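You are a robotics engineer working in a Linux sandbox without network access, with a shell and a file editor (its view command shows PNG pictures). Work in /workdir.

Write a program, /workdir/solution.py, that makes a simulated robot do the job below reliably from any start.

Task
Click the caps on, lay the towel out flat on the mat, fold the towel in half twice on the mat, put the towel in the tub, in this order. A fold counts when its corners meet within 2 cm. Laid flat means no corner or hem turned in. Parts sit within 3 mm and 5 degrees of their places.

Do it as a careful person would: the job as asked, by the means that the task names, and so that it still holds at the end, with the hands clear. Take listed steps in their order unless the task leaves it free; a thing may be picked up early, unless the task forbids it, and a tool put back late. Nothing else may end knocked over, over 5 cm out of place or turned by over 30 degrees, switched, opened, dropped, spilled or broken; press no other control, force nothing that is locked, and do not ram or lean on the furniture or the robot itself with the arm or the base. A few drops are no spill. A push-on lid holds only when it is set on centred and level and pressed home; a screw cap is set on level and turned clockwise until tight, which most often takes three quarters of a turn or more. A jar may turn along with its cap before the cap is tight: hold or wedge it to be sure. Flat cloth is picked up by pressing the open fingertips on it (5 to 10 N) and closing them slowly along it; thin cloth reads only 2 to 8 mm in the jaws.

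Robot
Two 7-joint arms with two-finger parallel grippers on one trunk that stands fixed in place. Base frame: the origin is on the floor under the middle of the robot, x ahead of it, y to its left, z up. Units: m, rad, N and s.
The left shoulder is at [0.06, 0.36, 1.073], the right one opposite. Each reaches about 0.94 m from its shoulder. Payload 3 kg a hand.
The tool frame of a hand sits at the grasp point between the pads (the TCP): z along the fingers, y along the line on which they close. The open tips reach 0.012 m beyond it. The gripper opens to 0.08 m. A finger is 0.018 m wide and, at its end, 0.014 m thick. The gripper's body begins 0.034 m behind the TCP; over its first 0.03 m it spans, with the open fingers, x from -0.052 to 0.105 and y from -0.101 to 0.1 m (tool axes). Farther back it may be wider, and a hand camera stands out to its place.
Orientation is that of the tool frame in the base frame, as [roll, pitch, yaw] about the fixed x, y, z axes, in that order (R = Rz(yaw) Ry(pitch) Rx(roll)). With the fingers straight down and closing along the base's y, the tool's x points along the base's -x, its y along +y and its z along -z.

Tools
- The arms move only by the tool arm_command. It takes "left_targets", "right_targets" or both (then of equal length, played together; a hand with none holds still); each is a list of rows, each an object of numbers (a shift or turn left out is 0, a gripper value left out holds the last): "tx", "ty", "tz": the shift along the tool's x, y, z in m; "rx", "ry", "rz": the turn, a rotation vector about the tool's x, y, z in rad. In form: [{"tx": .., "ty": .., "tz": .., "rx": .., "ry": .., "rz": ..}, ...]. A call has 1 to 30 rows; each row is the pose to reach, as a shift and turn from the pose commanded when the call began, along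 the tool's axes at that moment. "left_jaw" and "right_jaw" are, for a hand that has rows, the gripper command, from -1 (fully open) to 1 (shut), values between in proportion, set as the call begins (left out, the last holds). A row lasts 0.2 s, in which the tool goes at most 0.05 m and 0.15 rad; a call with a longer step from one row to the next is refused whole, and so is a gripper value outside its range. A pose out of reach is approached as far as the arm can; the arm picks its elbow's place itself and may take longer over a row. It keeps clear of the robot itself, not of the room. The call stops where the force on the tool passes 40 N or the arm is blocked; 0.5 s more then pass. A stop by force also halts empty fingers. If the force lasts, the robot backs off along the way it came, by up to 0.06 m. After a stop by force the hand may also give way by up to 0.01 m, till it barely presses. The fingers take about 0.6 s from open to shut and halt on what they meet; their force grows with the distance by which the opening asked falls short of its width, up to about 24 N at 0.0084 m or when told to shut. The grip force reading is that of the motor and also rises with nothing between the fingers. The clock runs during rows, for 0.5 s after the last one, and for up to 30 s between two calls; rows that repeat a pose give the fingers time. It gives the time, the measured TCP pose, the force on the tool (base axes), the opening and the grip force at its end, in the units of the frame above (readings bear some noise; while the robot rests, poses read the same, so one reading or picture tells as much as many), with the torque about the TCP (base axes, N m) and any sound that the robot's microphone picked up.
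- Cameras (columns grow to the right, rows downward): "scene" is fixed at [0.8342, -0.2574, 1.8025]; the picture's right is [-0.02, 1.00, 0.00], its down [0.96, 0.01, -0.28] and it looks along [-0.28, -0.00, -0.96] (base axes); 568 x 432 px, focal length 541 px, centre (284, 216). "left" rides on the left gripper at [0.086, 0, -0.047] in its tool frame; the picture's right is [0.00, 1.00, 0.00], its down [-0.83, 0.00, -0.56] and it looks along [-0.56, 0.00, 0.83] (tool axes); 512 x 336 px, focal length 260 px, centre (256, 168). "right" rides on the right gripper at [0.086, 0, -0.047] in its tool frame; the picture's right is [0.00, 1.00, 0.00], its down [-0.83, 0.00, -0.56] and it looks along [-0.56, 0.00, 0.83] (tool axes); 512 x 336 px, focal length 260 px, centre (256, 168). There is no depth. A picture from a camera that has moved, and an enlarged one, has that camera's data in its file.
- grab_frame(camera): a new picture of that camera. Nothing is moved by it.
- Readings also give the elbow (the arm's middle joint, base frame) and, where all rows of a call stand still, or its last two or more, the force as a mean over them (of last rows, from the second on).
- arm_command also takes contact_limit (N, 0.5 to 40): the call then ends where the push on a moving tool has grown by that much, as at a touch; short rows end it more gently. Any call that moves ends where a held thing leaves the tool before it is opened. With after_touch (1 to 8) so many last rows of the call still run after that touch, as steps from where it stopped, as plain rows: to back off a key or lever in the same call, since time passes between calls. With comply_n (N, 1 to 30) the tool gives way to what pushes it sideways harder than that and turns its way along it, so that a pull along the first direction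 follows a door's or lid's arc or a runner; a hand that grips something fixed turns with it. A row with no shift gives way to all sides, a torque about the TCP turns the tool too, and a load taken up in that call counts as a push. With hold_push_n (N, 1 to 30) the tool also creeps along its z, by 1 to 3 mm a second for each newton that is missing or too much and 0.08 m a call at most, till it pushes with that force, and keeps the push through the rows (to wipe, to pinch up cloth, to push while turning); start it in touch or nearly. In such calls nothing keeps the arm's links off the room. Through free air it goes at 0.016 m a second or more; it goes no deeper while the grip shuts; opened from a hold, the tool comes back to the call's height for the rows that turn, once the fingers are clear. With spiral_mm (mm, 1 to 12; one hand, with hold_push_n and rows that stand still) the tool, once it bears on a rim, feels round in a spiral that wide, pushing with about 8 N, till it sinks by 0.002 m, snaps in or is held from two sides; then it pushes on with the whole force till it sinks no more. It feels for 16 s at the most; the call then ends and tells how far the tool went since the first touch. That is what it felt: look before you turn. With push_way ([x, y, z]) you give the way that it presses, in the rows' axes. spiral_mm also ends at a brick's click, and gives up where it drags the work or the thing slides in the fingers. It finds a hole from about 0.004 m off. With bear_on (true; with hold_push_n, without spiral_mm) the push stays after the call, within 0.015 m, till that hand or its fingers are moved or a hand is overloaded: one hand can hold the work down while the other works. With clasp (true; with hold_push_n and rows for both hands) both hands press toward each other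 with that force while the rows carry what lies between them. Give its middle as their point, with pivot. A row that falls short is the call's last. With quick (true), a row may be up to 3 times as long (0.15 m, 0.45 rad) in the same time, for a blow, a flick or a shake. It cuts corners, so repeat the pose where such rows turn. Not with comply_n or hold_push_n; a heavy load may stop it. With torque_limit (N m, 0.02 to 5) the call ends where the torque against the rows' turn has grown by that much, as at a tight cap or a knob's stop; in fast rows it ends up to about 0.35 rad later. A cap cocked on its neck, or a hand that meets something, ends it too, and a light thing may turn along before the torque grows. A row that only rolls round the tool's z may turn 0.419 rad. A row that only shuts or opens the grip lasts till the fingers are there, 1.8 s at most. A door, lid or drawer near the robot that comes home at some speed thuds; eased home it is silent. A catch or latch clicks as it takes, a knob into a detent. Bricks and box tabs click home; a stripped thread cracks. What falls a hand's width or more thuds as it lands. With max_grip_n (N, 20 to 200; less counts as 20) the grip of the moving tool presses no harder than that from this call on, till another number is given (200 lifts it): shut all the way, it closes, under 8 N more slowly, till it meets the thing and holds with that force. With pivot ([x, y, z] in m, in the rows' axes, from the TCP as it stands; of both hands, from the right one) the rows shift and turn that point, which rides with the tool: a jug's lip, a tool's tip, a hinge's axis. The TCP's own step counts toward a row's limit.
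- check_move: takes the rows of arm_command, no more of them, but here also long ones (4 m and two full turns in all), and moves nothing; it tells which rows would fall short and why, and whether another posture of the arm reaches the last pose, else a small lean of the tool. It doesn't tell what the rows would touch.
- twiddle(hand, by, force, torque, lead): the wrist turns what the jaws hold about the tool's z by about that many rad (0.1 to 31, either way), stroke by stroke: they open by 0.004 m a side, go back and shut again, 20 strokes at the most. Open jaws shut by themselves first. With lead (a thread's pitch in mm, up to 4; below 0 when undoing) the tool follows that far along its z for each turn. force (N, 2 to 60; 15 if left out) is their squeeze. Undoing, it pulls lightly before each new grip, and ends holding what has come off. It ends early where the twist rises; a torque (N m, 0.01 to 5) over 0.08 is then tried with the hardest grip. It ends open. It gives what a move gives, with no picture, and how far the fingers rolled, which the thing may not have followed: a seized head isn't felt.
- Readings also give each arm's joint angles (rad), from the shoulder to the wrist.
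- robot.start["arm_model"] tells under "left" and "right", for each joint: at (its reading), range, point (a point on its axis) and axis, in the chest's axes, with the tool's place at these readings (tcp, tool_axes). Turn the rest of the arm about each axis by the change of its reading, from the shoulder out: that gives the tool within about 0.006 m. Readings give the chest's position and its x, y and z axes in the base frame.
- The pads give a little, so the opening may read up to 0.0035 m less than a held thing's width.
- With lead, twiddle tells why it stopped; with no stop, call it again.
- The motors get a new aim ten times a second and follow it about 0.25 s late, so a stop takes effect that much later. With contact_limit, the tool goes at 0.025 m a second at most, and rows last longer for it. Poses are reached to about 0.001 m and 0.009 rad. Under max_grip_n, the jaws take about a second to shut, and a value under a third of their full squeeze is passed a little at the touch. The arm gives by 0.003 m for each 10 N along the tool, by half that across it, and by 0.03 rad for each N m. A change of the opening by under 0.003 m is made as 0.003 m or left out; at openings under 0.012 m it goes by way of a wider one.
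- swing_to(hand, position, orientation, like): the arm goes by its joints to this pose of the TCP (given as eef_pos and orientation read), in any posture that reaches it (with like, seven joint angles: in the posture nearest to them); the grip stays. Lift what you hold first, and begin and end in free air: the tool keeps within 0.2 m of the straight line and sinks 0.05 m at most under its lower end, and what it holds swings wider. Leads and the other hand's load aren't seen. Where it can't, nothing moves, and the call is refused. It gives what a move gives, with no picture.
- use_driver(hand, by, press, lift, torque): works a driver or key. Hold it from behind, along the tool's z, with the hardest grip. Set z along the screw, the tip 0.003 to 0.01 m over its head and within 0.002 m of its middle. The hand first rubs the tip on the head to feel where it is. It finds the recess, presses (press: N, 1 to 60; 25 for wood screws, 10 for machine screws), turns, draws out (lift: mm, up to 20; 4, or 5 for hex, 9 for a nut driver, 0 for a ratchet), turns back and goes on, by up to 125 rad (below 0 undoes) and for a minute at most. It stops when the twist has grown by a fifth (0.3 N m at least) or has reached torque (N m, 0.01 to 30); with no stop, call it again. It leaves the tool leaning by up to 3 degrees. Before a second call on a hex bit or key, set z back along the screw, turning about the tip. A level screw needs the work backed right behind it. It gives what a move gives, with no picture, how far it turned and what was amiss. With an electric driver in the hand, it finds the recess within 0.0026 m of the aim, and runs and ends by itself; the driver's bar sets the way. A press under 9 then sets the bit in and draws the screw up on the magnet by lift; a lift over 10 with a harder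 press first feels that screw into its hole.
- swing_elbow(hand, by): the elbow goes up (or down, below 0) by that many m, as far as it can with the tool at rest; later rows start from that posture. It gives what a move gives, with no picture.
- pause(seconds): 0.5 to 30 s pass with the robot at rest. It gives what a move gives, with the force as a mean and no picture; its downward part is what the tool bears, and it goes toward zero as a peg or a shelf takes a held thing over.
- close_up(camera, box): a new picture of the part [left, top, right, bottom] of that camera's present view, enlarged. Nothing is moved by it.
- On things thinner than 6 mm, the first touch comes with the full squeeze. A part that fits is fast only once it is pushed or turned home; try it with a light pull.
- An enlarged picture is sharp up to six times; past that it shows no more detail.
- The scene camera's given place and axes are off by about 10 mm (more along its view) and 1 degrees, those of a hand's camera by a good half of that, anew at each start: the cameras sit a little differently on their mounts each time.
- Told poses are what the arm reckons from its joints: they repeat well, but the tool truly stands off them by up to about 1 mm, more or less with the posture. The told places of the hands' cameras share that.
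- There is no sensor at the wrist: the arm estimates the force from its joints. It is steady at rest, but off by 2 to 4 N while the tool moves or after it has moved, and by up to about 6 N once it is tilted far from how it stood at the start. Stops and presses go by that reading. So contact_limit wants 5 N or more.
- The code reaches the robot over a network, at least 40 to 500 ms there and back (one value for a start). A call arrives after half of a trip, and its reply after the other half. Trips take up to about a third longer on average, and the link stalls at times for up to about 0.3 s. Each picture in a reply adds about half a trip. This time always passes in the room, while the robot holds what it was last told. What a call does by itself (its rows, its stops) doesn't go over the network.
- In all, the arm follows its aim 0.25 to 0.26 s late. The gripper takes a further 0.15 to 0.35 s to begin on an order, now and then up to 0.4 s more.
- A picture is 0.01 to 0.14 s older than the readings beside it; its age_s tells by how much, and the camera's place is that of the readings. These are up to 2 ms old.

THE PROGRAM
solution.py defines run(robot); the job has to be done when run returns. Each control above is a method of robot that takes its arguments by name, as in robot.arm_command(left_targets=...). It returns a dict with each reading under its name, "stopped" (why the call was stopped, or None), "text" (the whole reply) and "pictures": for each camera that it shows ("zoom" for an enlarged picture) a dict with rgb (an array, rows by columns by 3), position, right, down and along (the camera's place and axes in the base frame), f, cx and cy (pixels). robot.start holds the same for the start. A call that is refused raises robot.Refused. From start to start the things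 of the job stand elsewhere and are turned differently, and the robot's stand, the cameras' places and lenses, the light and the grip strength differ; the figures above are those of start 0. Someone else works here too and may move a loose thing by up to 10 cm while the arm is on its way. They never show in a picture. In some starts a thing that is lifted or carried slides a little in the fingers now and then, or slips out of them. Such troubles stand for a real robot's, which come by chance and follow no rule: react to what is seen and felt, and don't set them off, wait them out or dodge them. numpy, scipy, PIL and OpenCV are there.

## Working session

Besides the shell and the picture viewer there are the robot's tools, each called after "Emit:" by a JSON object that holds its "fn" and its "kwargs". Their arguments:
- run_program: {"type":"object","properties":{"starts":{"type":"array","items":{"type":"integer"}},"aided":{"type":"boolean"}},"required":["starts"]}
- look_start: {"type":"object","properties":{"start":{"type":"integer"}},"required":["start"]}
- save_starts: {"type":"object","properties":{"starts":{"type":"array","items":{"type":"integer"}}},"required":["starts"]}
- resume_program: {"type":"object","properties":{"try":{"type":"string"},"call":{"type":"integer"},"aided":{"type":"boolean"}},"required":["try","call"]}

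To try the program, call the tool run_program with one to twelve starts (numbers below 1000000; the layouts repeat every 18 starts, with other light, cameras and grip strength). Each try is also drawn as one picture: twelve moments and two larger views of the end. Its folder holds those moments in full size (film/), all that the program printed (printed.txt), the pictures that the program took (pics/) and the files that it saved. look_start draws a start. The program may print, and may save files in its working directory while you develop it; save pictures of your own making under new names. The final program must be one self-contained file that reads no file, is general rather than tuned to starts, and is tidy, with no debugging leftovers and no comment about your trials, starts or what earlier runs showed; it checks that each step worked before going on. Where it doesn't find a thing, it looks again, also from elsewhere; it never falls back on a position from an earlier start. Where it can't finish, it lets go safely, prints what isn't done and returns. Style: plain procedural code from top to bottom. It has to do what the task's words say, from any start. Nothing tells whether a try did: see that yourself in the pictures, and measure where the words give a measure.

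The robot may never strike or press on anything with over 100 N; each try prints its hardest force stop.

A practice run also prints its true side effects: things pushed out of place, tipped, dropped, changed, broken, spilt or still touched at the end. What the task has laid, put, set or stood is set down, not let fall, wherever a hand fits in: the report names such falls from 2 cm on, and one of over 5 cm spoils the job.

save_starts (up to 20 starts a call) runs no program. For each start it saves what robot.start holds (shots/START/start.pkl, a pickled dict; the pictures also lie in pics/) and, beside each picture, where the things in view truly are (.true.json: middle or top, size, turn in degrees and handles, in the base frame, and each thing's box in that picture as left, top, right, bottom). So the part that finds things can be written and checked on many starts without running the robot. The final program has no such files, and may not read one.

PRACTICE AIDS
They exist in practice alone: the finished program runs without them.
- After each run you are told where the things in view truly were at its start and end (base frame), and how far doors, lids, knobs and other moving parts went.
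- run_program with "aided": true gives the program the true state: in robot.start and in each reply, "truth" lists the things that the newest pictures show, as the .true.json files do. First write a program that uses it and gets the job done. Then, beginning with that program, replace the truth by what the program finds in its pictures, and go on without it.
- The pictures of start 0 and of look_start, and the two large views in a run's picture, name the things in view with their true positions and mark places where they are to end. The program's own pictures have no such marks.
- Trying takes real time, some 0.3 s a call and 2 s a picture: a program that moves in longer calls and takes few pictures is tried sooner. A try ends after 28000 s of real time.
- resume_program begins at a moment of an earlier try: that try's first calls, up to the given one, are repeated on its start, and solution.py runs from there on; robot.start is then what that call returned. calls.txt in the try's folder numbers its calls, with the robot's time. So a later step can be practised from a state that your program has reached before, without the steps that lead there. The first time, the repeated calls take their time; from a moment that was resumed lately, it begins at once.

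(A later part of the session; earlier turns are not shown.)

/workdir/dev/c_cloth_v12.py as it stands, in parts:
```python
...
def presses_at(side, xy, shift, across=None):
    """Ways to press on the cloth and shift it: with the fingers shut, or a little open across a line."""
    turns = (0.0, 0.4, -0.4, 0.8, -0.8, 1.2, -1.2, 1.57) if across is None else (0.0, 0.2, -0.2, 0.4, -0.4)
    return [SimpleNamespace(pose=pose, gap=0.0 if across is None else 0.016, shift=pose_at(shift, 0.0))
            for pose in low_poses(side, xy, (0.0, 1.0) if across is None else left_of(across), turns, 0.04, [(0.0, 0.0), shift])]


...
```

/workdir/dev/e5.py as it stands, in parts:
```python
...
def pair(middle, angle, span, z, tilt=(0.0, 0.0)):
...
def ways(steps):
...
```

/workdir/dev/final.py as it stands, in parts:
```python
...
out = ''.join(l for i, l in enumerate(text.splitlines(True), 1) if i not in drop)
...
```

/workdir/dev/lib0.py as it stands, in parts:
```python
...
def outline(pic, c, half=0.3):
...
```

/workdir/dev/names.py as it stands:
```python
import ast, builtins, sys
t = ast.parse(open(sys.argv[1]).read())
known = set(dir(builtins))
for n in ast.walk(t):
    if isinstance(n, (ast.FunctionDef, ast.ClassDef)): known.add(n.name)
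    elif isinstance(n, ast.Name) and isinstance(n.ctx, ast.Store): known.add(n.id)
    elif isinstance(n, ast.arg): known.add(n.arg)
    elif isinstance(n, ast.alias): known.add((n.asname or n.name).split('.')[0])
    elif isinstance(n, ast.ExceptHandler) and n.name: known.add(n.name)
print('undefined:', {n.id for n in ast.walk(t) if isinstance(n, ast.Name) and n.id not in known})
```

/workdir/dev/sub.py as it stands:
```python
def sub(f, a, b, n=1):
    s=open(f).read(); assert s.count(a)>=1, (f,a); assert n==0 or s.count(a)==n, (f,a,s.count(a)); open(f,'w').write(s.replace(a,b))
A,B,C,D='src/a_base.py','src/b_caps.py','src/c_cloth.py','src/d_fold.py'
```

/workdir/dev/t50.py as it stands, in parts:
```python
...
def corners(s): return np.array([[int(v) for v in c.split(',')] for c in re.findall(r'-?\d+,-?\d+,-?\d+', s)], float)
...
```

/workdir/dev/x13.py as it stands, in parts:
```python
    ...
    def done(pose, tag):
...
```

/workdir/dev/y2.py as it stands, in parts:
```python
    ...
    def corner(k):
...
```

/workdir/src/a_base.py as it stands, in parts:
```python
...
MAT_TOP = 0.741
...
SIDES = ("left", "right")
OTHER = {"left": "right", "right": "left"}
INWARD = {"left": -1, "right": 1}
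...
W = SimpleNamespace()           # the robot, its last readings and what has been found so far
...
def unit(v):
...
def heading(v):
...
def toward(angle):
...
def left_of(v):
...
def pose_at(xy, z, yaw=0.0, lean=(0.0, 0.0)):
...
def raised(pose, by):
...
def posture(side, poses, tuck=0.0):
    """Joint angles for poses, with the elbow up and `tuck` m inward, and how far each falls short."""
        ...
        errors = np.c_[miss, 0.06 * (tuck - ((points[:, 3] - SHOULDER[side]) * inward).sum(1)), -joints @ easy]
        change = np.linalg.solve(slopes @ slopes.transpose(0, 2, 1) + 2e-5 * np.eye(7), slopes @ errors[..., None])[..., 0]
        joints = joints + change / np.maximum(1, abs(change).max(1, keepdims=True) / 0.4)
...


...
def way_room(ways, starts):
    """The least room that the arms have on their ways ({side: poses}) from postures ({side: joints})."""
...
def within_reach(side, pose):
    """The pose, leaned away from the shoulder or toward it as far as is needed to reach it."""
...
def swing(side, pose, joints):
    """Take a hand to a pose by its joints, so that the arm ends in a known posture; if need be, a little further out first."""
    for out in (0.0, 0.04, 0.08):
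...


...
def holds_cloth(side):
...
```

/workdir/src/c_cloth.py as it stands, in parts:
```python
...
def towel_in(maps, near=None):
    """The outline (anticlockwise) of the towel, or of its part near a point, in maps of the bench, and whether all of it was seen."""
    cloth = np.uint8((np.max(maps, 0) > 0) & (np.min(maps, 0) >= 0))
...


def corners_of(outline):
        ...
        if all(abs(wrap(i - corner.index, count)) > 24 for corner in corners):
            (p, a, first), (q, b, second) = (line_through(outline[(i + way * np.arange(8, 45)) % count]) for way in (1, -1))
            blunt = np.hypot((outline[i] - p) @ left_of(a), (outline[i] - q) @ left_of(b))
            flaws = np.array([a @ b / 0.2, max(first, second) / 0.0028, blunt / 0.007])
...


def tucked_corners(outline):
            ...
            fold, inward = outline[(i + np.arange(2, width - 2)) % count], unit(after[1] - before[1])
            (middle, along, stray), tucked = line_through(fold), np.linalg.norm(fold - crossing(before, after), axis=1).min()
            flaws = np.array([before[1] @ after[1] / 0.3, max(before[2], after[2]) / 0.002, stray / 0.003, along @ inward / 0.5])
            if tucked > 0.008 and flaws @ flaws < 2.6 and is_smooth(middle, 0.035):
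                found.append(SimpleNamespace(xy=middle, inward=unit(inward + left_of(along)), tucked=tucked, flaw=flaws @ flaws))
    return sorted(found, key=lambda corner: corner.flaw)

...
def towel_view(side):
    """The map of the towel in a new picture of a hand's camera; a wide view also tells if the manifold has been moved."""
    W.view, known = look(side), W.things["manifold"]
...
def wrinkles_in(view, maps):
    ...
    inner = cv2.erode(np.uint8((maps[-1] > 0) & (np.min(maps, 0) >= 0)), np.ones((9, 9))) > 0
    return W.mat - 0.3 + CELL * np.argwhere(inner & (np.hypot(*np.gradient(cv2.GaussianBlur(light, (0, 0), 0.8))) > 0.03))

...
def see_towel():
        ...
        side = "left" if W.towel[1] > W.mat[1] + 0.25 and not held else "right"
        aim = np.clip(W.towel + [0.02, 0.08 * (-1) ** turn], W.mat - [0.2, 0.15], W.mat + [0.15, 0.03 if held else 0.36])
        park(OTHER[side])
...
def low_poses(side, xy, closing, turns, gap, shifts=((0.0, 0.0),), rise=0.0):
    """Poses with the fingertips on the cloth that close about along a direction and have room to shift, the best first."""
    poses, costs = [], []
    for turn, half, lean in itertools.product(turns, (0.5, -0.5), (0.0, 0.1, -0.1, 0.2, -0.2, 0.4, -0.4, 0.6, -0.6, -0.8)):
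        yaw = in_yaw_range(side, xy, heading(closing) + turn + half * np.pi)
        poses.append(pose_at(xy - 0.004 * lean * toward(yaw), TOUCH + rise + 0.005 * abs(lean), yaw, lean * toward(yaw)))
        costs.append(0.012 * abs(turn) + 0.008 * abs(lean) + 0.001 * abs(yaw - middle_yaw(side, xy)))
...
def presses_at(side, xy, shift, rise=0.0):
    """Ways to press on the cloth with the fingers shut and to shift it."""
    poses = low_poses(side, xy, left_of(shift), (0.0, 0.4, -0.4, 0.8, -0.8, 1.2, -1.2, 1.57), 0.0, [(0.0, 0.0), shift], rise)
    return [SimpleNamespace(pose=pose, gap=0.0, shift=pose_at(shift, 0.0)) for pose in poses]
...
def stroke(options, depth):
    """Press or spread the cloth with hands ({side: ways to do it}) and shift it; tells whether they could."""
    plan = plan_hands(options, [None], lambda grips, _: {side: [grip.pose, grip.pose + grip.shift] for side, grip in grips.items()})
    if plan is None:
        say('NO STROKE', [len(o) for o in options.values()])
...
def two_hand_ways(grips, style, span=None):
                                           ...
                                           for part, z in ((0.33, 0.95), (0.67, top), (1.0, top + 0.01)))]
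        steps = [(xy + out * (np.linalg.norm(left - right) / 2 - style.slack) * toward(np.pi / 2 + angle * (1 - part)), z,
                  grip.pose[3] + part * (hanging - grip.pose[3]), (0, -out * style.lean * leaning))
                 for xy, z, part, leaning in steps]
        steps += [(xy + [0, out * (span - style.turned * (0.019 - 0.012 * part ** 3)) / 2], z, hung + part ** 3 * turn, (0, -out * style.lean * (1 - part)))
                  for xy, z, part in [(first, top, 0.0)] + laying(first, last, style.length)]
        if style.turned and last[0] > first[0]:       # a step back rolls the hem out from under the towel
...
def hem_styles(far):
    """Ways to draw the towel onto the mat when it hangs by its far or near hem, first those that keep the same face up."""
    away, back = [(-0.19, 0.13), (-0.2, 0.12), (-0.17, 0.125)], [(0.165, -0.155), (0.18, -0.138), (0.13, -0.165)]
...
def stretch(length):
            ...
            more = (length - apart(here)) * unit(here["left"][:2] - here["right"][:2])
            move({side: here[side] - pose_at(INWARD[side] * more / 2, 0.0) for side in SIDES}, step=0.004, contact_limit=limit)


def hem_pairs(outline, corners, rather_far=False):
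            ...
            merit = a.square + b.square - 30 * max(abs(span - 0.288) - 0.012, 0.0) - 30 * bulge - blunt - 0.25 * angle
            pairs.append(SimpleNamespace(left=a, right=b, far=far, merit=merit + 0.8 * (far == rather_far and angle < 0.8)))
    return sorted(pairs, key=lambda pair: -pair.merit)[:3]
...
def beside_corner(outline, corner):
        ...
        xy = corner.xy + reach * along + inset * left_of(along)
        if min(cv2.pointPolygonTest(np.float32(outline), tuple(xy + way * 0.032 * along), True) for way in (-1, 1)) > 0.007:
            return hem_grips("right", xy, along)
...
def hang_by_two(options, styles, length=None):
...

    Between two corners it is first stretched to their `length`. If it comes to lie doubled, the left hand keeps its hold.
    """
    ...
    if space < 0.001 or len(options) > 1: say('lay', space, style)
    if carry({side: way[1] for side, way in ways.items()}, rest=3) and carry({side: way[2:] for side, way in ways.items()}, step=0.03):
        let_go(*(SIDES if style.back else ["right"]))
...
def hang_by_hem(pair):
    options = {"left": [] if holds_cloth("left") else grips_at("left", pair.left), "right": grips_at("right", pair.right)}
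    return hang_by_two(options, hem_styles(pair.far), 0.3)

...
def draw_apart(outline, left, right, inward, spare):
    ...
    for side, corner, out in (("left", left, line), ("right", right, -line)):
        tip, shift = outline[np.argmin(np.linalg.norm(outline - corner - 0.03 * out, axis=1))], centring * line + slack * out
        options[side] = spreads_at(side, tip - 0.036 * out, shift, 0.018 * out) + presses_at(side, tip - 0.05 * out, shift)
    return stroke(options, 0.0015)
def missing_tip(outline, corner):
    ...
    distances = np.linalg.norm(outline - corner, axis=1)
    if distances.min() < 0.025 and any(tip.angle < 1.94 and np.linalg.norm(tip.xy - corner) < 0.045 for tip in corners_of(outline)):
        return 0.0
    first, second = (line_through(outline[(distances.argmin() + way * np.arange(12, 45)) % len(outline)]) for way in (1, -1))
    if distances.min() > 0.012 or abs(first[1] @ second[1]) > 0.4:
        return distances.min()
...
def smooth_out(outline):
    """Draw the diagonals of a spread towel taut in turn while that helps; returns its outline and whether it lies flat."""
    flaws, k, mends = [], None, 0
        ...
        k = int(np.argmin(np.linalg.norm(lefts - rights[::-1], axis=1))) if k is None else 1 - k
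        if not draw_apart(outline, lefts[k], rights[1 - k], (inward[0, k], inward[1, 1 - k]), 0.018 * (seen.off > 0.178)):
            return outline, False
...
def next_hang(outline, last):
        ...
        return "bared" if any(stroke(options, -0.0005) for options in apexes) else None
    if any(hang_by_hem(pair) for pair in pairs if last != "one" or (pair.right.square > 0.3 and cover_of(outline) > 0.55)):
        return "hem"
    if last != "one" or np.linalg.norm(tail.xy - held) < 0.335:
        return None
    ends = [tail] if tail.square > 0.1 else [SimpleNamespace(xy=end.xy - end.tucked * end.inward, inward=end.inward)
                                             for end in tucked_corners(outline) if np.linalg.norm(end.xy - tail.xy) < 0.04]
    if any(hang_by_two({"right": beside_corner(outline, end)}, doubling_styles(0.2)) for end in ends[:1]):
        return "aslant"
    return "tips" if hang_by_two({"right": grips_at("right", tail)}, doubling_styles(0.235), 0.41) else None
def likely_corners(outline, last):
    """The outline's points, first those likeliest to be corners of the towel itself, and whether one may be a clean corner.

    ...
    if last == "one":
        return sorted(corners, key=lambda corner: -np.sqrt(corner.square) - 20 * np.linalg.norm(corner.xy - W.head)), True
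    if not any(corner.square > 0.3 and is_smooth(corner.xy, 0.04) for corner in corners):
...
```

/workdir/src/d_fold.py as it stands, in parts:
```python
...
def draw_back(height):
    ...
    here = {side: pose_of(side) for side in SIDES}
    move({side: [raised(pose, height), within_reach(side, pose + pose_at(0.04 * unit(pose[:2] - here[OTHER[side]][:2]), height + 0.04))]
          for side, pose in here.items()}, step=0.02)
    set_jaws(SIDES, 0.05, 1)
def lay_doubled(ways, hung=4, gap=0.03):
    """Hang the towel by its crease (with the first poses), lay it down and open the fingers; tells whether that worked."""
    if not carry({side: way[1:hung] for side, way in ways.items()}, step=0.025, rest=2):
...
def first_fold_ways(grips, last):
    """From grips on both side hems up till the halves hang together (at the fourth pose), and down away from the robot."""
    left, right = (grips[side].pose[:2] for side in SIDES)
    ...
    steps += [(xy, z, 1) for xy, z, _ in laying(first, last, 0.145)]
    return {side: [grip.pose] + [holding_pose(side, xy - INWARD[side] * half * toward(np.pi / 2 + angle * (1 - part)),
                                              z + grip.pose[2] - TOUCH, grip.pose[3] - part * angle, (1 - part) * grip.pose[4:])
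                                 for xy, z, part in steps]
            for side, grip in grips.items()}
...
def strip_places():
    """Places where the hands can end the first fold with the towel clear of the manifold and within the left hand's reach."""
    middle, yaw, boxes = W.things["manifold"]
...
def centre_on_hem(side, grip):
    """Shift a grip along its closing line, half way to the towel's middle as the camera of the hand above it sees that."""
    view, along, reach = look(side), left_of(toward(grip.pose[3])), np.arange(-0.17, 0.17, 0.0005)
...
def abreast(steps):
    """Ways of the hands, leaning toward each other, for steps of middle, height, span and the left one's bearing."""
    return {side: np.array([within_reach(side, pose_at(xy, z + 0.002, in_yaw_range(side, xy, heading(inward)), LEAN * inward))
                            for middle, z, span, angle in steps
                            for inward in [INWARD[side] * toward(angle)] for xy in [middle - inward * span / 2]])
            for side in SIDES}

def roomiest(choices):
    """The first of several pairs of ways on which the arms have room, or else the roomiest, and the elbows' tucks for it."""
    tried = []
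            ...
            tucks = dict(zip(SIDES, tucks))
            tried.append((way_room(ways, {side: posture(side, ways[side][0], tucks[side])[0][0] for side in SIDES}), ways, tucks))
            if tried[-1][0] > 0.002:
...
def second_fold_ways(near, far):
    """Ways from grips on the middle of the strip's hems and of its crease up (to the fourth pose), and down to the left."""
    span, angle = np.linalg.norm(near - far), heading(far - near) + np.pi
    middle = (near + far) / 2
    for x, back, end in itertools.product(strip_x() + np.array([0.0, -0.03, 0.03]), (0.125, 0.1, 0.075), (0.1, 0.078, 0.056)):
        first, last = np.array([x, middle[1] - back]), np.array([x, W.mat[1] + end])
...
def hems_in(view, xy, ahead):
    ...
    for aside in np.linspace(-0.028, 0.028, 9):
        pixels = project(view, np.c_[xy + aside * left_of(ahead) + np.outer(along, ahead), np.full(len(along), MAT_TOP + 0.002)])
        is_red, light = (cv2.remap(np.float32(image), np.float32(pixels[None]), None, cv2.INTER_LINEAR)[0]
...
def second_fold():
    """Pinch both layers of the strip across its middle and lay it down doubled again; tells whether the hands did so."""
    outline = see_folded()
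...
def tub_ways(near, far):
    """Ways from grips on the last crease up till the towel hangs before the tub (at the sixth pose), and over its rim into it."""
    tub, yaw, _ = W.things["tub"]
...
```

```bash
cd /workdir && cp src/a_base.py dev/a_base_v20.py && cp src/c_cloth.py dev/c_cloth_v17.py && cp src/d_fold.py dev/d_fold_v13.py && cat > /tmp/e.py <<'EOF'
exec(open('dev/sub.py').read())
sub(A,'"""Take a hand to a pose by its joints, so that the arm ends in a known posture; if need be, a little further out first."""','"""Take a hand to a pose by its joints, so that the arm ends in a known posture; if need be, from further out."""')
sub(C,'"""The outline (anticlockwise) of the towel, or of its part near a point, in maps of the bench, and whether all of it was seen."""','"""From maps of the bench: the anticlockwise outline of the towel (its part near a point), and if all was seen."""')
sub(C,'"""The map of the towel in a new picture of a hand\'s camera; a wide view also tells if the manifold has been moved."""','"""The map of the towel in a new picture of a hand\'s camera; a wide view also tells if the manifold has moved."""')
sub(C,'"""Poses with the fingertips on the cloth that close about along a direction and have room to shift, the best first."""','"""Poses with the fingertips on the cloth that close about along a line and have room to shift, the best first."""')
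sub(C,'"""Ways to draw the towel onto the mat when it hangs by its far or near hem, first those that keep the same face up."""','"""Ways to draw the towel onto the mat when it hangs by its far or near hem, first those that keep its face up."""')
sub(C,'Between two corners it is first stretched to their `length`. If it comes to lie doubled, the left hand keeps its hold.','Between two corners it is first stretched to their `length`. If it comes to lie doubled, the left hand holds on.')
sub(C,'"""Draw the diagonals of a spread towel taut in turn while that helps; returns its outline and whether it lies flat."""','"""Draw the diagonals of a spread towel taut in turn while that helps; returns its outline and if it lies flat."""')
sub(C,'"""The outline\'s points, first those likeliest to be corners of the towel itself, and whether one may be a clean corner.','"""The outline\'s points, first those likeliest to be corners of the towel, and whether one may be a clean corner.')
sub(D,'"""Hang the towel by its crease (with the first poses), lay it down and open the fingers; tells whether that worked."""','"""Hang the towel by its crease (the first poses), lay it down and open the fingers; tells whether that worked."""')
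sub(D,'"""From grips on both side hems up till the halves hang together (at the fourth pose), and down away from the robot."""','"""From grips on both side hems up till the halves hang together (the fourth pose), and down away from the robot."""')
sub(D,'"""Places where the hands can end the first fold with the towel clear of the manifold and within the left hand\'s reach."""','"""Places where the first fold can end with the towel clear of the manifold and within the left hand\'s reach."""')
sub(D,'"""Shift a grip along its closing line, half way to the towel\'s middle as the camera of the hand above it sees that."""','"""Shift a grip along its closing line, half way to the towel\'s middle as the hand\'s camera above it sees that."""')
sub(D,'"""The first of several pairs of ways on which the arms have room, or else the roomiest, and the elbows\' tucks for it."""','"""The first of several pairs of ways on which the arms have room, or else the roomiest, with the elbows\' tucks."""')
sub(D,'"""Ways from grips on the middle of the strip\'s hems and of its crease up (to the fourth pose), and down to the left."""','"""Ways from grips on the middle of the strip\'s hems and crease up (to the fourth pose), and down to the left."""')
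sub(D,'"""Pinch both layers of the strip across its middle and lay it down doubled again; tells whether the hands did so."""','"""Pinch both layers of the strip across its middle and lay it down doubled again; tells whether that was done."""')
sub(D,'"""Ways from grips on the last crease up till the towel hangs before the tub (at the sixth pose), and over its rim into it."""','"""Ways from grips on the last crease up till the towel hangs before the tub (the sixth pose), and into it."""')
sub(C,'''    if distances.min() < 0.025 and any(tip.angle < 1.94 and np.linalg.norm(tip.xy - corner) < 0.045 for tip in corners_of(outline)):''','''    if distances.min() < 0.025 and any(tip.angle < 1.94 and np.linalg.norm(tip.xy - corner) < 0.045
                                       for tip in corners_of(outline)):''')
sub(C,'''    if carry({side: way[1] for side, way in ways.items()}, rest=3) and carry({side: way[2:] for side, way in ways.items()}, step=0.03):''','''    if (carry({side: way[1] for side, way in ways.items()}, rest=3)
            and carry({side: way[2:] for side, way in ways.items()}, step=0.03)):''')
sub(C,'''        tip, shift = outline[np.argmin(np.linalg.norm(outline - corner - 0.03 * out, axis=1))], centring * line + slack * out
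''','''        tip = outline[np.argmin(np.linalg.norm(outline - corner - 0.03 * out, axis=1))]
        shift = centring * line + slack * out
''')
sub(C,'''        options[side] = spreads_at(side, tip - 0.036 * out, shift, 0.018 * out) + presses_at(side, tip - 0.05 * out, shift)''','''        options[side] = (spreads_at(side, tip - 0.036 * out, shift, 0.018 * out)
                         + presses_at(side, tip - 0.05 * out, shift))''')
sub(C,'''            (middle, along, stray), tucked = line_through(fold), np.linalg.norm(fold - crossing(before, after), axis=1).min()
''','''            middle, along, stray = line_through(fold)
            tucked = np.linalg.norm(fold - crossing(before, after), axis=1).min()
''')
sub(A,'''        change = np.linalg.solve(slopes @ slopes.transpose(0, 2, 1) + 2e-5 * np.eye(7), slopes @ errors[..., None])[..., 0]''','''        normal = slopes @ slopes.transpose(0, 2, 1) + 2e-5 * np.eye(7)
        change = np.linalg.solve(normal, slopes @ errors[..., None])[..., 0]''')
sub(C,'''    return W.mat - 0.3 + CELL * np.argwhere(inner & (np.hypot(*np.gradient(cv2.GaussianBlur(light, (0, 0), 0.8))) > 0.03))''','''    slope = np.hypot(*np.gradient(cv2.GaussianBlur(light, (0, 0), 0.8)))
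    return W.mat - 0.3 + CELL * np.argwhere(inner & (slope > 0.03))''')
sub(C,'''    poses, costs = [], []
    for turn, half, lean in itertools.product(turns, (0.5, -0.5), (0.0, 0.1, -0.1, 0.2, -0.2, 0.4, -0.4, 0.6, -0.6, -0.8)):''','''    poses, costs, leans = [], [], (0.0, 0.1, -0.1, 0.2, -0.2, 0.4, -0.4, 0.6, -0.6, -0.8)
    for turn, half, lean in itertools.product(turns, (0.5, -0.5), leans):''')
sub(C,'''    poses = low_poses(side, xy, left_of(shift), (0.0, 0.4, -0.4, 0.8, -0.8, 1.2, -1.2, 1.57), 0.0, [(0.0, 0.0), shift], rise)''','''    turns = (0.0, 0.4, -0.4, 0.8, -0.8, 1.2, -1.2, 1.57)
    poses = low_poses(side, xy, left_of(shift), turns, 0.0, [(0.0, 0.0), shift], rise)''')
sub(C,'''        if min(cv2.pointPolygonTest(np.float32(outline), tuple(xy + way * 0.032 * along), True) for way in (-1, 1)) > 0.007:''','''        tips = (tuple(xy + way * 0.032 * along) for way in (-1, 1))
        if min(cv2.pointPolygonTest(np.float32(outline), tip, True) for tip in tips) > 0.007:''')
sub(C,'''        if not draw_apart(outline, lefts[k], rights[1 - k], (inward[0, k], inward[1, 1 - k]), 0.018 * (seen.off > 0.178)):''','''        spare = 0.018 * (seen.off > 0.178)
        if not draw_apart(outline, lefts[k], rights[1 - k], (inward[0, k], inward[1, 1 - k]), spare):''')
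sub(C,'''    if any(hang_by_hem(pair) for pair in pairs if last != "one" or (pair.right.square > 0.3 and cover_of(outline) > 0.55)):''','''    if any(hang_by_hem(pair) for pair in pairs
           if last != "one" or (pair.right.square > 0.3 and cover_of(outline) > 0.55)):''')
sub(C,'''    ends = [tail] if tail.square > 0.1 else [SimpleNamespace(xy=end.xy - end.tucked * end.inward, inward=end.inward)
                                             for end in tucked_corners(outline) if np.linalg.norm(end.xy - tail.xy) < 0.04]''','''    ends = [tail]
    if tail.square <= 0.1:
        ends = [SimpleNamespace(xy=end.xy - end.tucked * end.inward, inward=end.inward)
                for end in tucked_corners(outline) if np.linalg.norm(end.xy - tail.xy) < 0.04]''')
sub(D,'''    for x, back, end in itertools.product(strip_x() + np.array([0.0, -0.03, 0.03]), (0.125, 0.1, 0.075), (0.1, 0.078, 0.056)):''','''    lines = strip_x() + np.array([0.0, -0.03, 0.03])
    for x, back, end in itertools.product(lines, (0.125, 0.1, 0.075), (0.1, 0.078, 0.056)):''')
sub(D,'''    move({side: [raised(pose, height), within_reach(side, pose + pose_at(0.04 * unit(pose[:2] - here[OTHER[side]][:2]), height + 0.04))]
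          for side, pose in here.items()}, step=0.02)''','''    away = {side: pose_at(0.04 * unit(here[side][:2] - here[OTHER[side]][:2]), height + 0.04) for side in SIDES}
    move({side: [raised(pose, height), within_reach(side, pose + away[side])] for side, pose in here.items()}, step=0.02)''')
sub(D,'''            tried.append((way_room(ways, {side: posture(side, ways[side][0], tucks[side])[0][0] for side in SIDES}), ways, tucks))''','''            starts = {side: posture(side, ways[side][0], tucks[side])[0][0] for side in SIDES}
            tried.append((way_room(ways, starts), ways, tucks))''')
sub(D,'''        pixels = project(view, np.c_[xy + aside * left_of(ahead) + np.outer(along, ahead), np.full(len(along), MAT_TOP + 0.002)])''','''        line = xy + aside * left_of(ahead) + np.outer(along, ahead)
        pixels = project(view, np.c_[line, np.full(len(along), MAT_TOP + 0.002)])''')
sub(D,'''    return {side: np.array([within_reach(side, pose_at(xy, z + 0.002, in_yaw_range(side, xy, heading(inward)), LEAN * inward))
                            for middle, z, span, angle in steps
                            for inward in [INWARD[side] * toward(angle)] for xy in [middle - inward * span / 2]])
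            for side in SIDES}''','''    ways = {side: [] for side in SIDES}
    for side, (middle, z, span, angle) in itertools.product(SIDES, steps):
        inward = INWARD[side] * toward(angle)
        xy = middle - inward * span / 2
        yaw = in_yaw_range(side, xy, heading(inward))
        ways[side].append(within_reach(side, pose_at(xy, z + 0.002, yaw, LEAN * inward)))
    return {side: np.array(way) for side, way in ways.items()}''')
sub(D,'''    return {side: [grip.pose] + [holding_pose(side, xy - INWARD[side] * half * toward(np.pi / 2 + angle * (1 - part)),
                                              z + grip.pose[2] - TOUCH, grip.pose[3] - part * angle, (1 - part) * grip.pose[4:])''','''    return {side: [grip.pose] + [holding_pose(side, xy - INWARD[side] * half * toward(np.pi / 2 + angle * (1 - part)),
                                              z + grip.pose[2] - TOUCH, grip.pose[3] - part * angle,
                                              (1 - part) * grip.pose[4:])''')
sub(C,'''        steps = [(xy + out * (np.linalg.norm(left - right) / 2 - style.slack) * toward(np.pi / 2 + angle * (1 - part)), z,''','''        half = np.linalg.norm(left - right) / 2 - style.slack
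        steps = [(xy + out * half * toward(np.pi / 2 + angle * (1 - part)), z,''')
sub(C,'''z, hung + part ** 3 * turn, (0, -out * style.lean * (1 - part)))''','''z,
                   hung + part ** 3 * turn, (0, -out * style.lean * (1 - part)))''')
sub(C,'''            (p, a, first), (q, b, second) = (line_through(outline[(i + way * np.arange(8, 45)) % count]) for way in (1, -1))''','''            (p, a, first), (q, b, second) = (line_through(outline[(i + way * np.arange(8, 45)) % count])
                                             for way in (1, -1))''')
sub(C,'''max(before[2], after[2]) / 0.002, stray / 0.003, along @ inward / 0.5])''','''max(before[2], after[2]) / 0.002, stray / 0.003,
                              along @ inward / 0.5])''')
sub(C,'''                found.append(SimpleNamespace(xy=middle, inward=unit(inward + left_of(along)), tucked=tucked, flaw=flaws @ flaws))''','''                found.append(SimpleNamespace(xy=middle, inward=unit(inward + left_of(along)), tucked=tucked,
                                             flaw=flaws @ flaws))''')
sub(C,'''        aim = np.clip(W.towel + [0.02, 0.08 * (-1) ** turn], W.mat - [0.2, 0.15], W.mat + [0.15, 0.03 if held else 0.36])''','''        aim = W.towel + [0.02, 0.08 * (-1) ** turn]
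        aim = np.clip(aim, W.mat - [0.2, 0.15], W.mat + [0.15, 0.03 if held else 0.36])''')
sub(C,'''        poses.append(pose_at(xy - 0.004 * lean * toward(yaw), TOUCH + rise + 0.005 * abs(lean), yaw, lean * toward(yaw)))''','''        leaning = lean * toward(yaw)
        poses.append(pose_at(xy - 0.004 * leaning, TOUCH + rise + 0.005 * abs(lean), yaw, leaning))''')
sub(C,'''    plan = plan_hands(options, [None], lambda grips, _: {side: [grip.pose, grip.pose + grip.shift] for side, grip in grips.items()})''','''    plan = plan_hands(options, [None],
                      lambda grips, _: {side: [grip.pose, grip.pose + grip.shift] for side, grip in grips.items()})''')
sub(C,'''for side in SIDES}, step=0.004, contact_limit=limit)''','''for side in SIDES},
                 step=0.004, contact_limit=limit)''')
sub(C,'''            pairs.append(SimpleNamespace(left=a, right=b, far=far, merit=merit + 0.8 * (far == rather_far and angle < 0.8)))''','''            merit += 0.8 * (far == rather_far and angle < 0.8)
            pairs.append(SimpleNamespace(left=a, right=b, far=far, merit=merit))''')
sub(C,'''    options = {"left": [] if holds_cloth("left") else grips_at("left", pair.left), "right": grips_at("right", pair.right)}''','''    options = {"left": [] if holds_cloth("left") else grips_at("left", pair.left),
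               "right": grips_at("right", pair.right)}''')
sub(C,'''    first, second = (line_through(outline[(distances.argmin() + way * np.arange(12, 45)) % len(outline)]) for way in (1, -1))''','''    first, second = (line_through(outline[(distances.argmin() + way * np.arange(12, 45)) % len(outline)])
                     for way in (1, -1))''')
sub(C,'''        return sorted(corners, key=lambda corner: -np.sqrt(corner.square) - 20 * np.linalg.norm(corner.xy - W.head)), True''','''        corners.sort(key=lambda corner: -np.sqrt(corner.square) - 20 * np.linalg.norm(corner.xy - W.head))
        return corners, True''')
EOF
python3 /tmp/e.py && python3 dev/final.py && python3 dev/names.py solution.py; awk 'length>120 {print FNR": "$0}' solution.py
```

```text
1895 lines; longest 122
undefined: set()
1352:     """Grips for the right hand on the far hem beside a corner: hung from there, the upper layer ends in a free corner."""
1595:     move({side: [raised(pose, height), within_reach(side, pose + away[side])] for side, pose in here.items()}, step=0.02)
```

```bash
cd /workdir && cat src/b_caps.py; cat dev/w5.py dev/zm.py; cat dev/dry.py dev/dry2.py
```

```text
# ---------------------------------------------------------------- finding caps and ports

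CAP_RADIUS = 0.010
CAP_HEIGHT = 0.017
PORT_TOP = 0.7875
CAP_HOLD = 0.757                # height of the TCP at a cap on the table
CAP_SEATED = 0.7925             # and with that cap home on its port
LEANS = (0.0, 0.2, -0.2, 0.35, -0.35, 0.5)
PORT_PLACES = 0.038 * np.array([-1.5, -0.5, 0.5, 1.5])
MANIFOLD = np.array([[-0.075, 0.075, -0.02, 0.02, 0.77],
                     *([place - 0.01, place + 0.01, -0.01, 0.01, 0.793] for place in PORT_PLACES)])


def yellow(view):
    """Where a picture shows the yellow of the caps or the brass of the ports."""
    r, g, b = channels(view)
    return (np.minimum(r, g) - b > 0.22 * np.maximum(r, g) + 4) & (g > 0.68 * r) & (g < 1.1 * r)


def disc_mean(image, radius, inner=0.0):
    """The mean of an image over a disc or ring (in cells) round each point."""
    span = np.arange(-int(radius), int(radius) + 1)
    distance = np.hypot(*np.meshgrid(span, span))
    kernel = np.float32((distance <= radius) & (distance >= inner))
    return cv2.filter2D(np.float32(image), -1, kernel / kernel.sum(), borderType=cv2.BORDER_CONSTANT)


def cylinder_mask(view, xy, low, high, radius):
    """The pixels that an upright cylinder covers."""
    rim = xy + radius * toward(np.linspace(0, 2 * np.pi, 16, endpoint=False)).T
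    pixels = project(view, np.vstack([np.c_[rim, [z] * 16] for z in (low, high)]))
    mask = np.zeros(view.rgb.shape[:2], np.uint8)
    return cv2.fillConvexPoly(mask, cv2.convexHull(np.int32(np.clip(pixels, -1e4, 1e4) * 8)), 1, shift=3) > 0


def find_bore(view, near, within=0.004):
    """The middle of an open port's dark bore near a point, or None."""
    cell, half = 0.00025, within + 0.008
    corner = near - half
    r, g, _ = channels(view)
    light = from_above(view, r + g, corner, (2 * half,) * 2, PORT_TOP, cell)
    core, rim = disc_mean(light, 0.002 / cell), disc_mean(light, 0.0062 / cell, 0.0046 / cell)
    offsets = np.stack(np.indices(light.shape), -1) * cell - half
    darkness = np.where(np.linalg.norm(offsets, axis=-1) < within, core / (rim + 1), 9)
    best = np.unravel_index(darkness.argmin(), light.shape)
    if darkness[best] > 0.6 or core[best] == 0:
        return None
    middle = offsets[best]
    for _ in range(3):
        bore = (np.linalg.norm(offsets - middle, axis=-1) < 0.0046) & (light < 0.7 * core[best] + 0.3 * rim[best])
        if not bore.any():
            return None
        middle = offsets[bore].mean(0)
    return near + middle


def row_of_ports(spots):
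    """The places of four evenly spaced ports that lie nearest to four spots."""
    return np.mean(spots, 0) + np.outer(PORT_PLACES, unit(PORT_PLACES @ spots))


def find_ports(view):
    """Find the manifold as an evenly spaced row of four yellow spots; tells which ports are open."""
    cell, corner = 0.001, W.mat + [-0.3, -0.42]
    spots = from_above(view, np.float32(yellow(view)), corner, (0.56, 0.5), PORT_TOP - 0.008, cell)
    score = cv2.GaussianBlur(disc_mean(spots, 9) - disc_mean(spots, 20, 14), (0, 0), 2)
    peaks = corner + cell * np.argwhere((score == cv2.dilate(score, np.ones((21, 21)))) & (score > 0.15))
    best, least = None, 0.006
    for a, b in itertools.combinations(peaks, 2):
        spots = peaks[np.linalg.norm(row_of_ports([a, a, b, b])[:, None] - peaks, axis=-1).argmin(1)]
        misfit = np.linalg.norm(row_of_ports(spots) - spots, axis=1).max()
        if "manifold" in W.things:
            misfit += min(0.002, 0.1 * np.linalg.norm(spots.mean(0) - W.things["manifold"][0])) - 0.002
        if misfit < least and np.linalg.norm(spots[-1] - spots[0]) > 0.1:
            best, least = spots, misfit
    if best is None:
        return None
    bores = [find_bore(view, spot, 0.005) for spot in best]
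    places = np.array([spot if bore is None else bore for spot, bore in zip(best, bores)])
    is_open = np.array([bore is not None for bore in bores])
    along = unit(PORT_PLACES @ places)
    middle = np.average(places - np.outer(PORT_PLACES, along), 0, 1 + 4 * is_open)
    W.things["manifold"] = (middle, heading(along), MANIFOLD)
    return is_open


def ports_now():
    middle, yaw, _ = W.things["manifold"]
    return middle + np.outer(PORT_PLACES, toward(yaw))


def find_caps(view, middle, reach, cell):
    """The loose caps within reach of a point: where a cap's foot and its top would both be yellow."""
    mask = yellow(view)
    for port in ports_now():
        mask &= ~cylinder_mask(view, port, 0.768, 0.793, 0.0115)
    if has_cap():
        tcp = measured("right")[0]
        mask &= ~cylinder_mask(view, tcp[:2], tcp[2] - 0.02, tcp[2] + 0.005, 0.018)
    corner, score = middle - reach - 0.014, 0.0
    for z in (TABLE + 0.001, TABLE + CAP_HEIGHT - 0.002):
        plane = from_above(view, np.float32(mask), corner, (2 * reach + 0.028,) * 2, z, cell)
        score += disc_mean(plane, 0.0095 / cell) - 0.2 * disc_mean(plane, 0.013 / cell, 0.011 / cell)
    places = corner + cell * np.stack(np.indices(score.shape), -1)
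    offsets = places - W.mat
    score[(abs(places - middle).max(-1) > reach) | (offsets[..., 0] > 0.2)
          | ((offsets[..., 0] > 0.135) & (abs(offsets[..., 1] + 0.27) < 0.06))] = 0
    caps = []
    while score.max() > 1.4:
        near = np.linalg.norm(places - places[np.unravel_index(score.argmax(), score.shape)], axis=-1)
        caps.append(places[(near < 0.004) & (score > score.max() - 0.03)].mean(0))
        score[near < 0.017] = 0
    return caps


# ---------------------------------------------------------------- capping

def survey():
    """Look over the right part of the bench; returns the open ports and the loose caps."""
    caps, is_open = [], None
    for offset, yaw, distance, slant in (((-0.03, -0.24), 0.0, 0.34, 0.2), ((-0.03, -0.26), -1.4, 0.33, 0.4),
                                         ((0.0, -0.12), 0.3, 0.4, 0.4)):
        travel("right", looking("right", W.mat + offset, yaw, distance, slant))
        view = look("right")
        if find_ports(view) is None:
            continue
        seen = find_ports(close_look("right", np.c_[ports_now(), [PORT_TOP] * 4], 20))
        is_open = is_open if seen is None else seen
        caps += [xy for xy in find_caps(view, W.mat + [-0.05, -0.12], 0.3, 0.001)
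                 if all(np.linalg.norm(xy - cap) > 0.012 for cap in caps)]
        if is_open is not None and len(caps) + has_cap() == is_open.sum():
            break
    if is_open is None:
        raise Unfinished("the manifold was not found")
    return list(ports_now()[is_open]), caps


def has_cap():
    return 0.015 < opening("right") < 0.023


def holding(hold, above=0.0):
    """The pose of the right hand for a hold on a cap: it leans about its closing line."""
    return pose_at(hold.xy - hold.shy * toward(hold.yaw), hold.z + 0.006 * abs(hold.lean) + above,
                   hold.yaw, hold.lean * toward(hold.yaw))


def holds_at(xy, z, others, shy=0.0):
    """For each lean, the roomiest hold on a cap among others; `shy` keeps the pads back from its middle."""
    post = np.array([[-0.008, 0.008, -0.008, 0.008, TABLE + CAP_HEIGHT if z < 0.77 else 0.793]])
    things = [(other, 0.0, post) for other in others if np.linalg.norm(other - xy) > 0.01]
    if z < 0.77:
        things.append(W.things["manifold"])
    best = []
    for lean in LEANS:
        options = []
        for tuck in (0.0, 0.1, 0.2):
            holds = [SimpleNamespace(xy=xy, z=z, shy=shy, lean=lean, yaw=yaw, tuck=tuck)
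                     for yaw in np.arange(-2.9, 3.0, 0.125)]
            for hold, space in zip(holds, room("right", [holding(hold) for hold in holds], 0.034, things, tuck)):
                hold.merit = min(space, 0.012) - 0.0005 * abs(hold.yaw) - 0.004 * abs(lean) - 0.007 * tuck
            options += holds
        best.append(max(options, key=lambda hold: hold.merit))
    return best


def go_over(hold, above, gap=None):
    travel("right", holding(hold), gap, 0.825, hold.tuck, above)


def take_cap(hold):
    """Look at a cap from close by and grip it; tells whether it is in the fingers."""
    go_over(hold, 0.06, 0.034)
    seen = find_caps(close_look("right", [[*hold.xy, 0.75]], 70), hold.xy, 0.005, 0.00025)
    say('seen', [xy - hold.xy for xy in seen])
    if not seen or abs(seen[0] - hold.xy).max() > 0.0045:
        return False
    hold.xy = seen[0]
    if not move({"right": [holding(hold, 0.04), holding(hold)]}, step=0.005, contact_limit=8):
        stand(["right"], gap=0.0, max_grip_n=200)
    show('took', 'right')
    move({"right": holding(hold, 0.06)}, step=0.025, gaps=None if has_cap() else {"right": 0.034})
    return has_cap()


def let_go_of_cap():
    stand(["right"], gap=0.03)
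    move({"right": raised(pose_of("right"), 0.04)})


def set_cap_down(taken, caps):
    """Stand the cap that is in the fingers on a free place of the mat."""
    spots = [W.mat + (x, y) for x in (0.0, -0.08, 0.06) for y in (-0.08, -0.03, 0.02)]
    spot = max(spots, key=lambda xy: min(0.14, *np.linalg.norm(np.array([*caps, *ports_now()]) - xy, axis=1)))
    hold = holds_at(spot, taken.z, caps)[LEANS.index(taken.lean)]
    go_over(hold, 0.02)
    move({"right": holding(hold, -0.003)}, step=0.002, contact_limit=5)
    let_go_of_cap()


def press_down(**options):
    stand(["right"], 10, hold_push_n=26, push_way=(-measured("right")[1][2]).tolist(), **options)
    show('pressed %s %d' % (options, W.snaps), 'right')


def push_cap_on(hold):
    """Find the port's bore from close by, set the held cap on it and press until it snaps."""
    go_over(hold, 0.033)
    bore = find_bore(close_look("right", [[*hold.xy, PORT_TOP]], 45), hold.xy, 0.008)
    say('bore', None if bore is None else bore - hold.xy)
    if bore is None or not has_cap():
        return
    hold.xy, snaps = bore, W.snaps
    if move({"right": [holding(hold, 0.018), holding(hold, -0.008)]}, step=0.002, contact_limit=7):
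        show('touch %d' % W.snaps, 'right')
        if pose_of("right")[2] > holding(hold, 0.006)[2]:
            press_down(spiral_mm=4)
        if W.snaps == snaps and pose_of("right")[2] < holding(hold, 0.006)[2]:
            press_down()
    if W.snaps > snaps:
        let_go_of_cap()
    else:
        move({"right": holding(hold, 0.04)}, step=0.01)


def press_caps_home():
    """Press on every cap with shut fingertips."""
    for port in ports_now():
        hold = max(holds_at(port, 0.805, ports_now()), key=lambda hold: hold.merit)
        go_over(hold, 0.02, 0.0)
        if move({"right": holding(hold, -0.007)}, step=0.002, contact_limit=7):
            press_down()
        move({"right": holding(hold, 0.025)})


def cap_the_ports():
    taken = None
    park("left")
    for _ in range(16):
        ports, caps = survey()
        say('survey', len(ports), np.array(caps).round(3).tolist(), W.snaps, has_cap())
        if has_cap():
            set_cap_down(taken, caps)
            continue
        if not ports or not caps:
            break
        sets = holds_at(min(ports, key=lambda xy: xy[1]), CAP_SEATED, ports_now())
        enough = min(0.003, max(hold.merit for hold in sets) - 0.002)
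        pairs = [pair for cap in caps for pair in zip(holds_at(cap, CAP_HOLD, caps), sets)]
        taken, seat = max(pairs, key=lambda pair: min(pair[0].merit, pair[1].merit) + 0.1 * pair[0].merit)
        hemmed_in = [cap for cap in caps if abs(cap - W.mat).max() > 0.13]
        if not hemmed_in or (taken.merit > 0.002 and seat.merit > enough):
            say('plan', taken, seat)
            if take_cap(taken):
                push_cap_on(seat)
        else:
            taken = max((hold for cap in hemmed_in for shy in (0.0, 0.004)
                         for hold in holds_at(cap, CAP_HOLD + 0.004, caps, shy)), key=lambda hold: hold.merit)
            say('aside', taken)
            if take_cap(taken):
                set_cap_down(taken, caps)
    if ports:
        raise Unfinished(f"{len(ports)} of the ports have no cap")
    if W.snaps < len(PORT_PLACES):
        press_caps_home()
def run(robot):
    begin(Log(robot)); W.cap = 900
    def job():
        find_mat(); keep(); say('calibrated')
        cap_the_ports(); say('CAPS', W.snaps)
        W.done, W.deadline = 1, W.now["t"] + PATIENCE
        do_the_towel(); say('DONE'); clear_hands(); meet('END')
    guarded(job)
def meet(tag):
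    if not thing('towel'): return say(tag, 'unseen')
    C = true_corners()
    say(tag, 'MAX%d' % max(1000 * np.linalg.norm(a - b) for a, b in itertools.combinations(C, 2)), ' '.join('%d,%d,%d' % tuple(c) for c in np.round((C - [*W.mat, TABLE]) * 1000)))
def hem_dump(v):
    NPIC[0] += 1; cv2.imwrite('s%02d_hem.jpg' % NPIC[0], v.rgb[..., ::-1]); pickle.dump(v, open('hem%d.pkl' % NPIC[0], 'wb'))
def dump(tag, outline):
    pickle.dump((outline, true_corners() if thing('towel') else None, W.view), open('%s%d.pkl' % (tag, NPIC[0]), 'wb'))
def shot(tag, cams=('left', 'right')):
    NPIC[0] += 1
    cv2.imwrite('s%02d_%s.jpg' % (NPIC[0], tag), np.hstack([look(c).rgb[..., ::-1] for c in cams]))
def true_offset(side, grip):
    if not thing('towel'): return
    C = true_corners()[:, :2]; C = C[np.argsort(C[:, 1] * INWARD[side])[:2]]; C = C[np.argsort(C[:, 0])]
    say('offset', side[0], '%.1f' % (1000 * (grip.pose[:2] - C.mean(0)) @ unit(C[1] - C[0])), 'len %.1f' % (1000 * np.linalg.norm(C[1] - C[0])))
def true_offset2(grips):
    if not thing('towel'): return
    C = true_corners()[:, :2]; C = C[np.argsort(C[:, 1])]; a, b = C[:2].mean(0), C[2:].mean(0)
    say('offset2', *['%.1f' % (1000 * (g.pose[:2] - (a + b) / 2) @ unit(b - a)) for g in grips.values()])
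import os, sys, shutil, time
sys.path.insert(0, '/workdir/dev'); from fake import *
shutil.rmtree('/tmp/dry', ignore_errors=True); os.makedirs('/tmp/dry'); os.chdir('/tmp/dry')
exec(open('/workdir/solution.py').read())
s = int(sys.argv[1]); R = Fake(globals(), s); quick_begin(R); true_things(); params(int(sys.argv[2])); W.towel = W.head = W.mat.copy(); W.deadline = 1e9
t0 = time.time()
see_tub()
R.poly = box(-0.16, 0.133, -0.147, 0.147); ends = spread_towel(None)
old = lay_doubled; N = [0]
def lay_doubled(ways, *a):
    ok = old(ways, *a); N[0] += 1; c = (ways['left'][-1][:2] + ways['right'][-1][:2]) / 2 - W.mat
    R.poly = (box(-0.12, 0.03, -0.147, 0.147) if N[0] == 1 else box(-0.075, 0.075, -0.14, 0.005)) + c; return ok
print(fold_and_stow(ends))
R.poly = box(-0.16, 0.11, -0.147, 0.147); o = see_towel()
for far in (False, True):
    pairs = hem_pairs(o, corners_of(o), far); print([(p.far, round(p.merit, 2)) for p in pairs]); hang_by_hem(pairs[0])
R.poly = np.array([[-0.14, -0.05], [0.0, -0.02], [0.12, 0.27], [-0.11, 0.1]]); o = see_towel(); hang_by_one([max(corners_of(o), key=lambda c: c.xy.sum())], True, grips_at)
print(next_hang(see_towel(), 'one'))
R.poly = np.array([[-0.07, 0.08], [0.14, -0.12], [0.14, 0.28]]); print(next_hang(see_towel(), 'tips')); print(next_hang(see_towel(), 'bared'))
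put_down(['left']); clear_hands()
print(open('notes.txt').read(), time.time() - t0)
R.poly = np.array([[-0.16, -0.147], [0.09, -0.147], [0.133, -0.104], [0.133, 0.147], [-0.16, 0.147]]); print(smooth_out(see_towel())[1])
R.poly = np.array([[0.05, 0.25], [0.2, 0.25], [0.2, 0.37], [0.17, 0.4], [0.05, 0.4]]); print(len(likely_corners(see_towel(), None)))
print(open('notes.txt').read()[-900:])
print(turn_out(SimpleNamespace(xy=W.mat+[0.13,-0.13], inward=unit([-1,1]), tucked=0.012), ['right']))
import os, sys, shutil, time
sys.path.insert(0, '/workdir/dev'); from fake import *
shutil.rmtree('/tmp/dry', ignore_errors=True); os.makedirs('/tmp/dry'); os.chdir('/tmp/dry')
exec(open('/workdir/solution.py').read())
s = int(sys.argv[1]); R = Fake(globals(), s); quick_begin(R); true_things(); W.towel = W.head = W.mat.copy(); W.deadline = 1e9; W.order = 1; W.beyonds = (0.012, -0.004)
see_tub()
R.poly = box(-0.16, 0.133, -0.147, 0.147); ends = named(frame_of(see_towel()))
spoil(ends, 'under', 0.03, 'left', 0); spoil(ends, 'top', 0.03, 'left', 1)
R.poly = np.array([[-0.16, -0.147], [0.09, -0.147], [0.133, -0.104], [0.133, 0.147], [-0.16, 0.147]]); print(smooth_out(see_towel())[1])
R.poly = box(-0.15, 0.0, -0.035, 0.115); W.towel = W.mat + [-0.07, 0.04]; print(put_in_tub(see_folded()))
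print(open('notes.txt').read()[-3500:])
```

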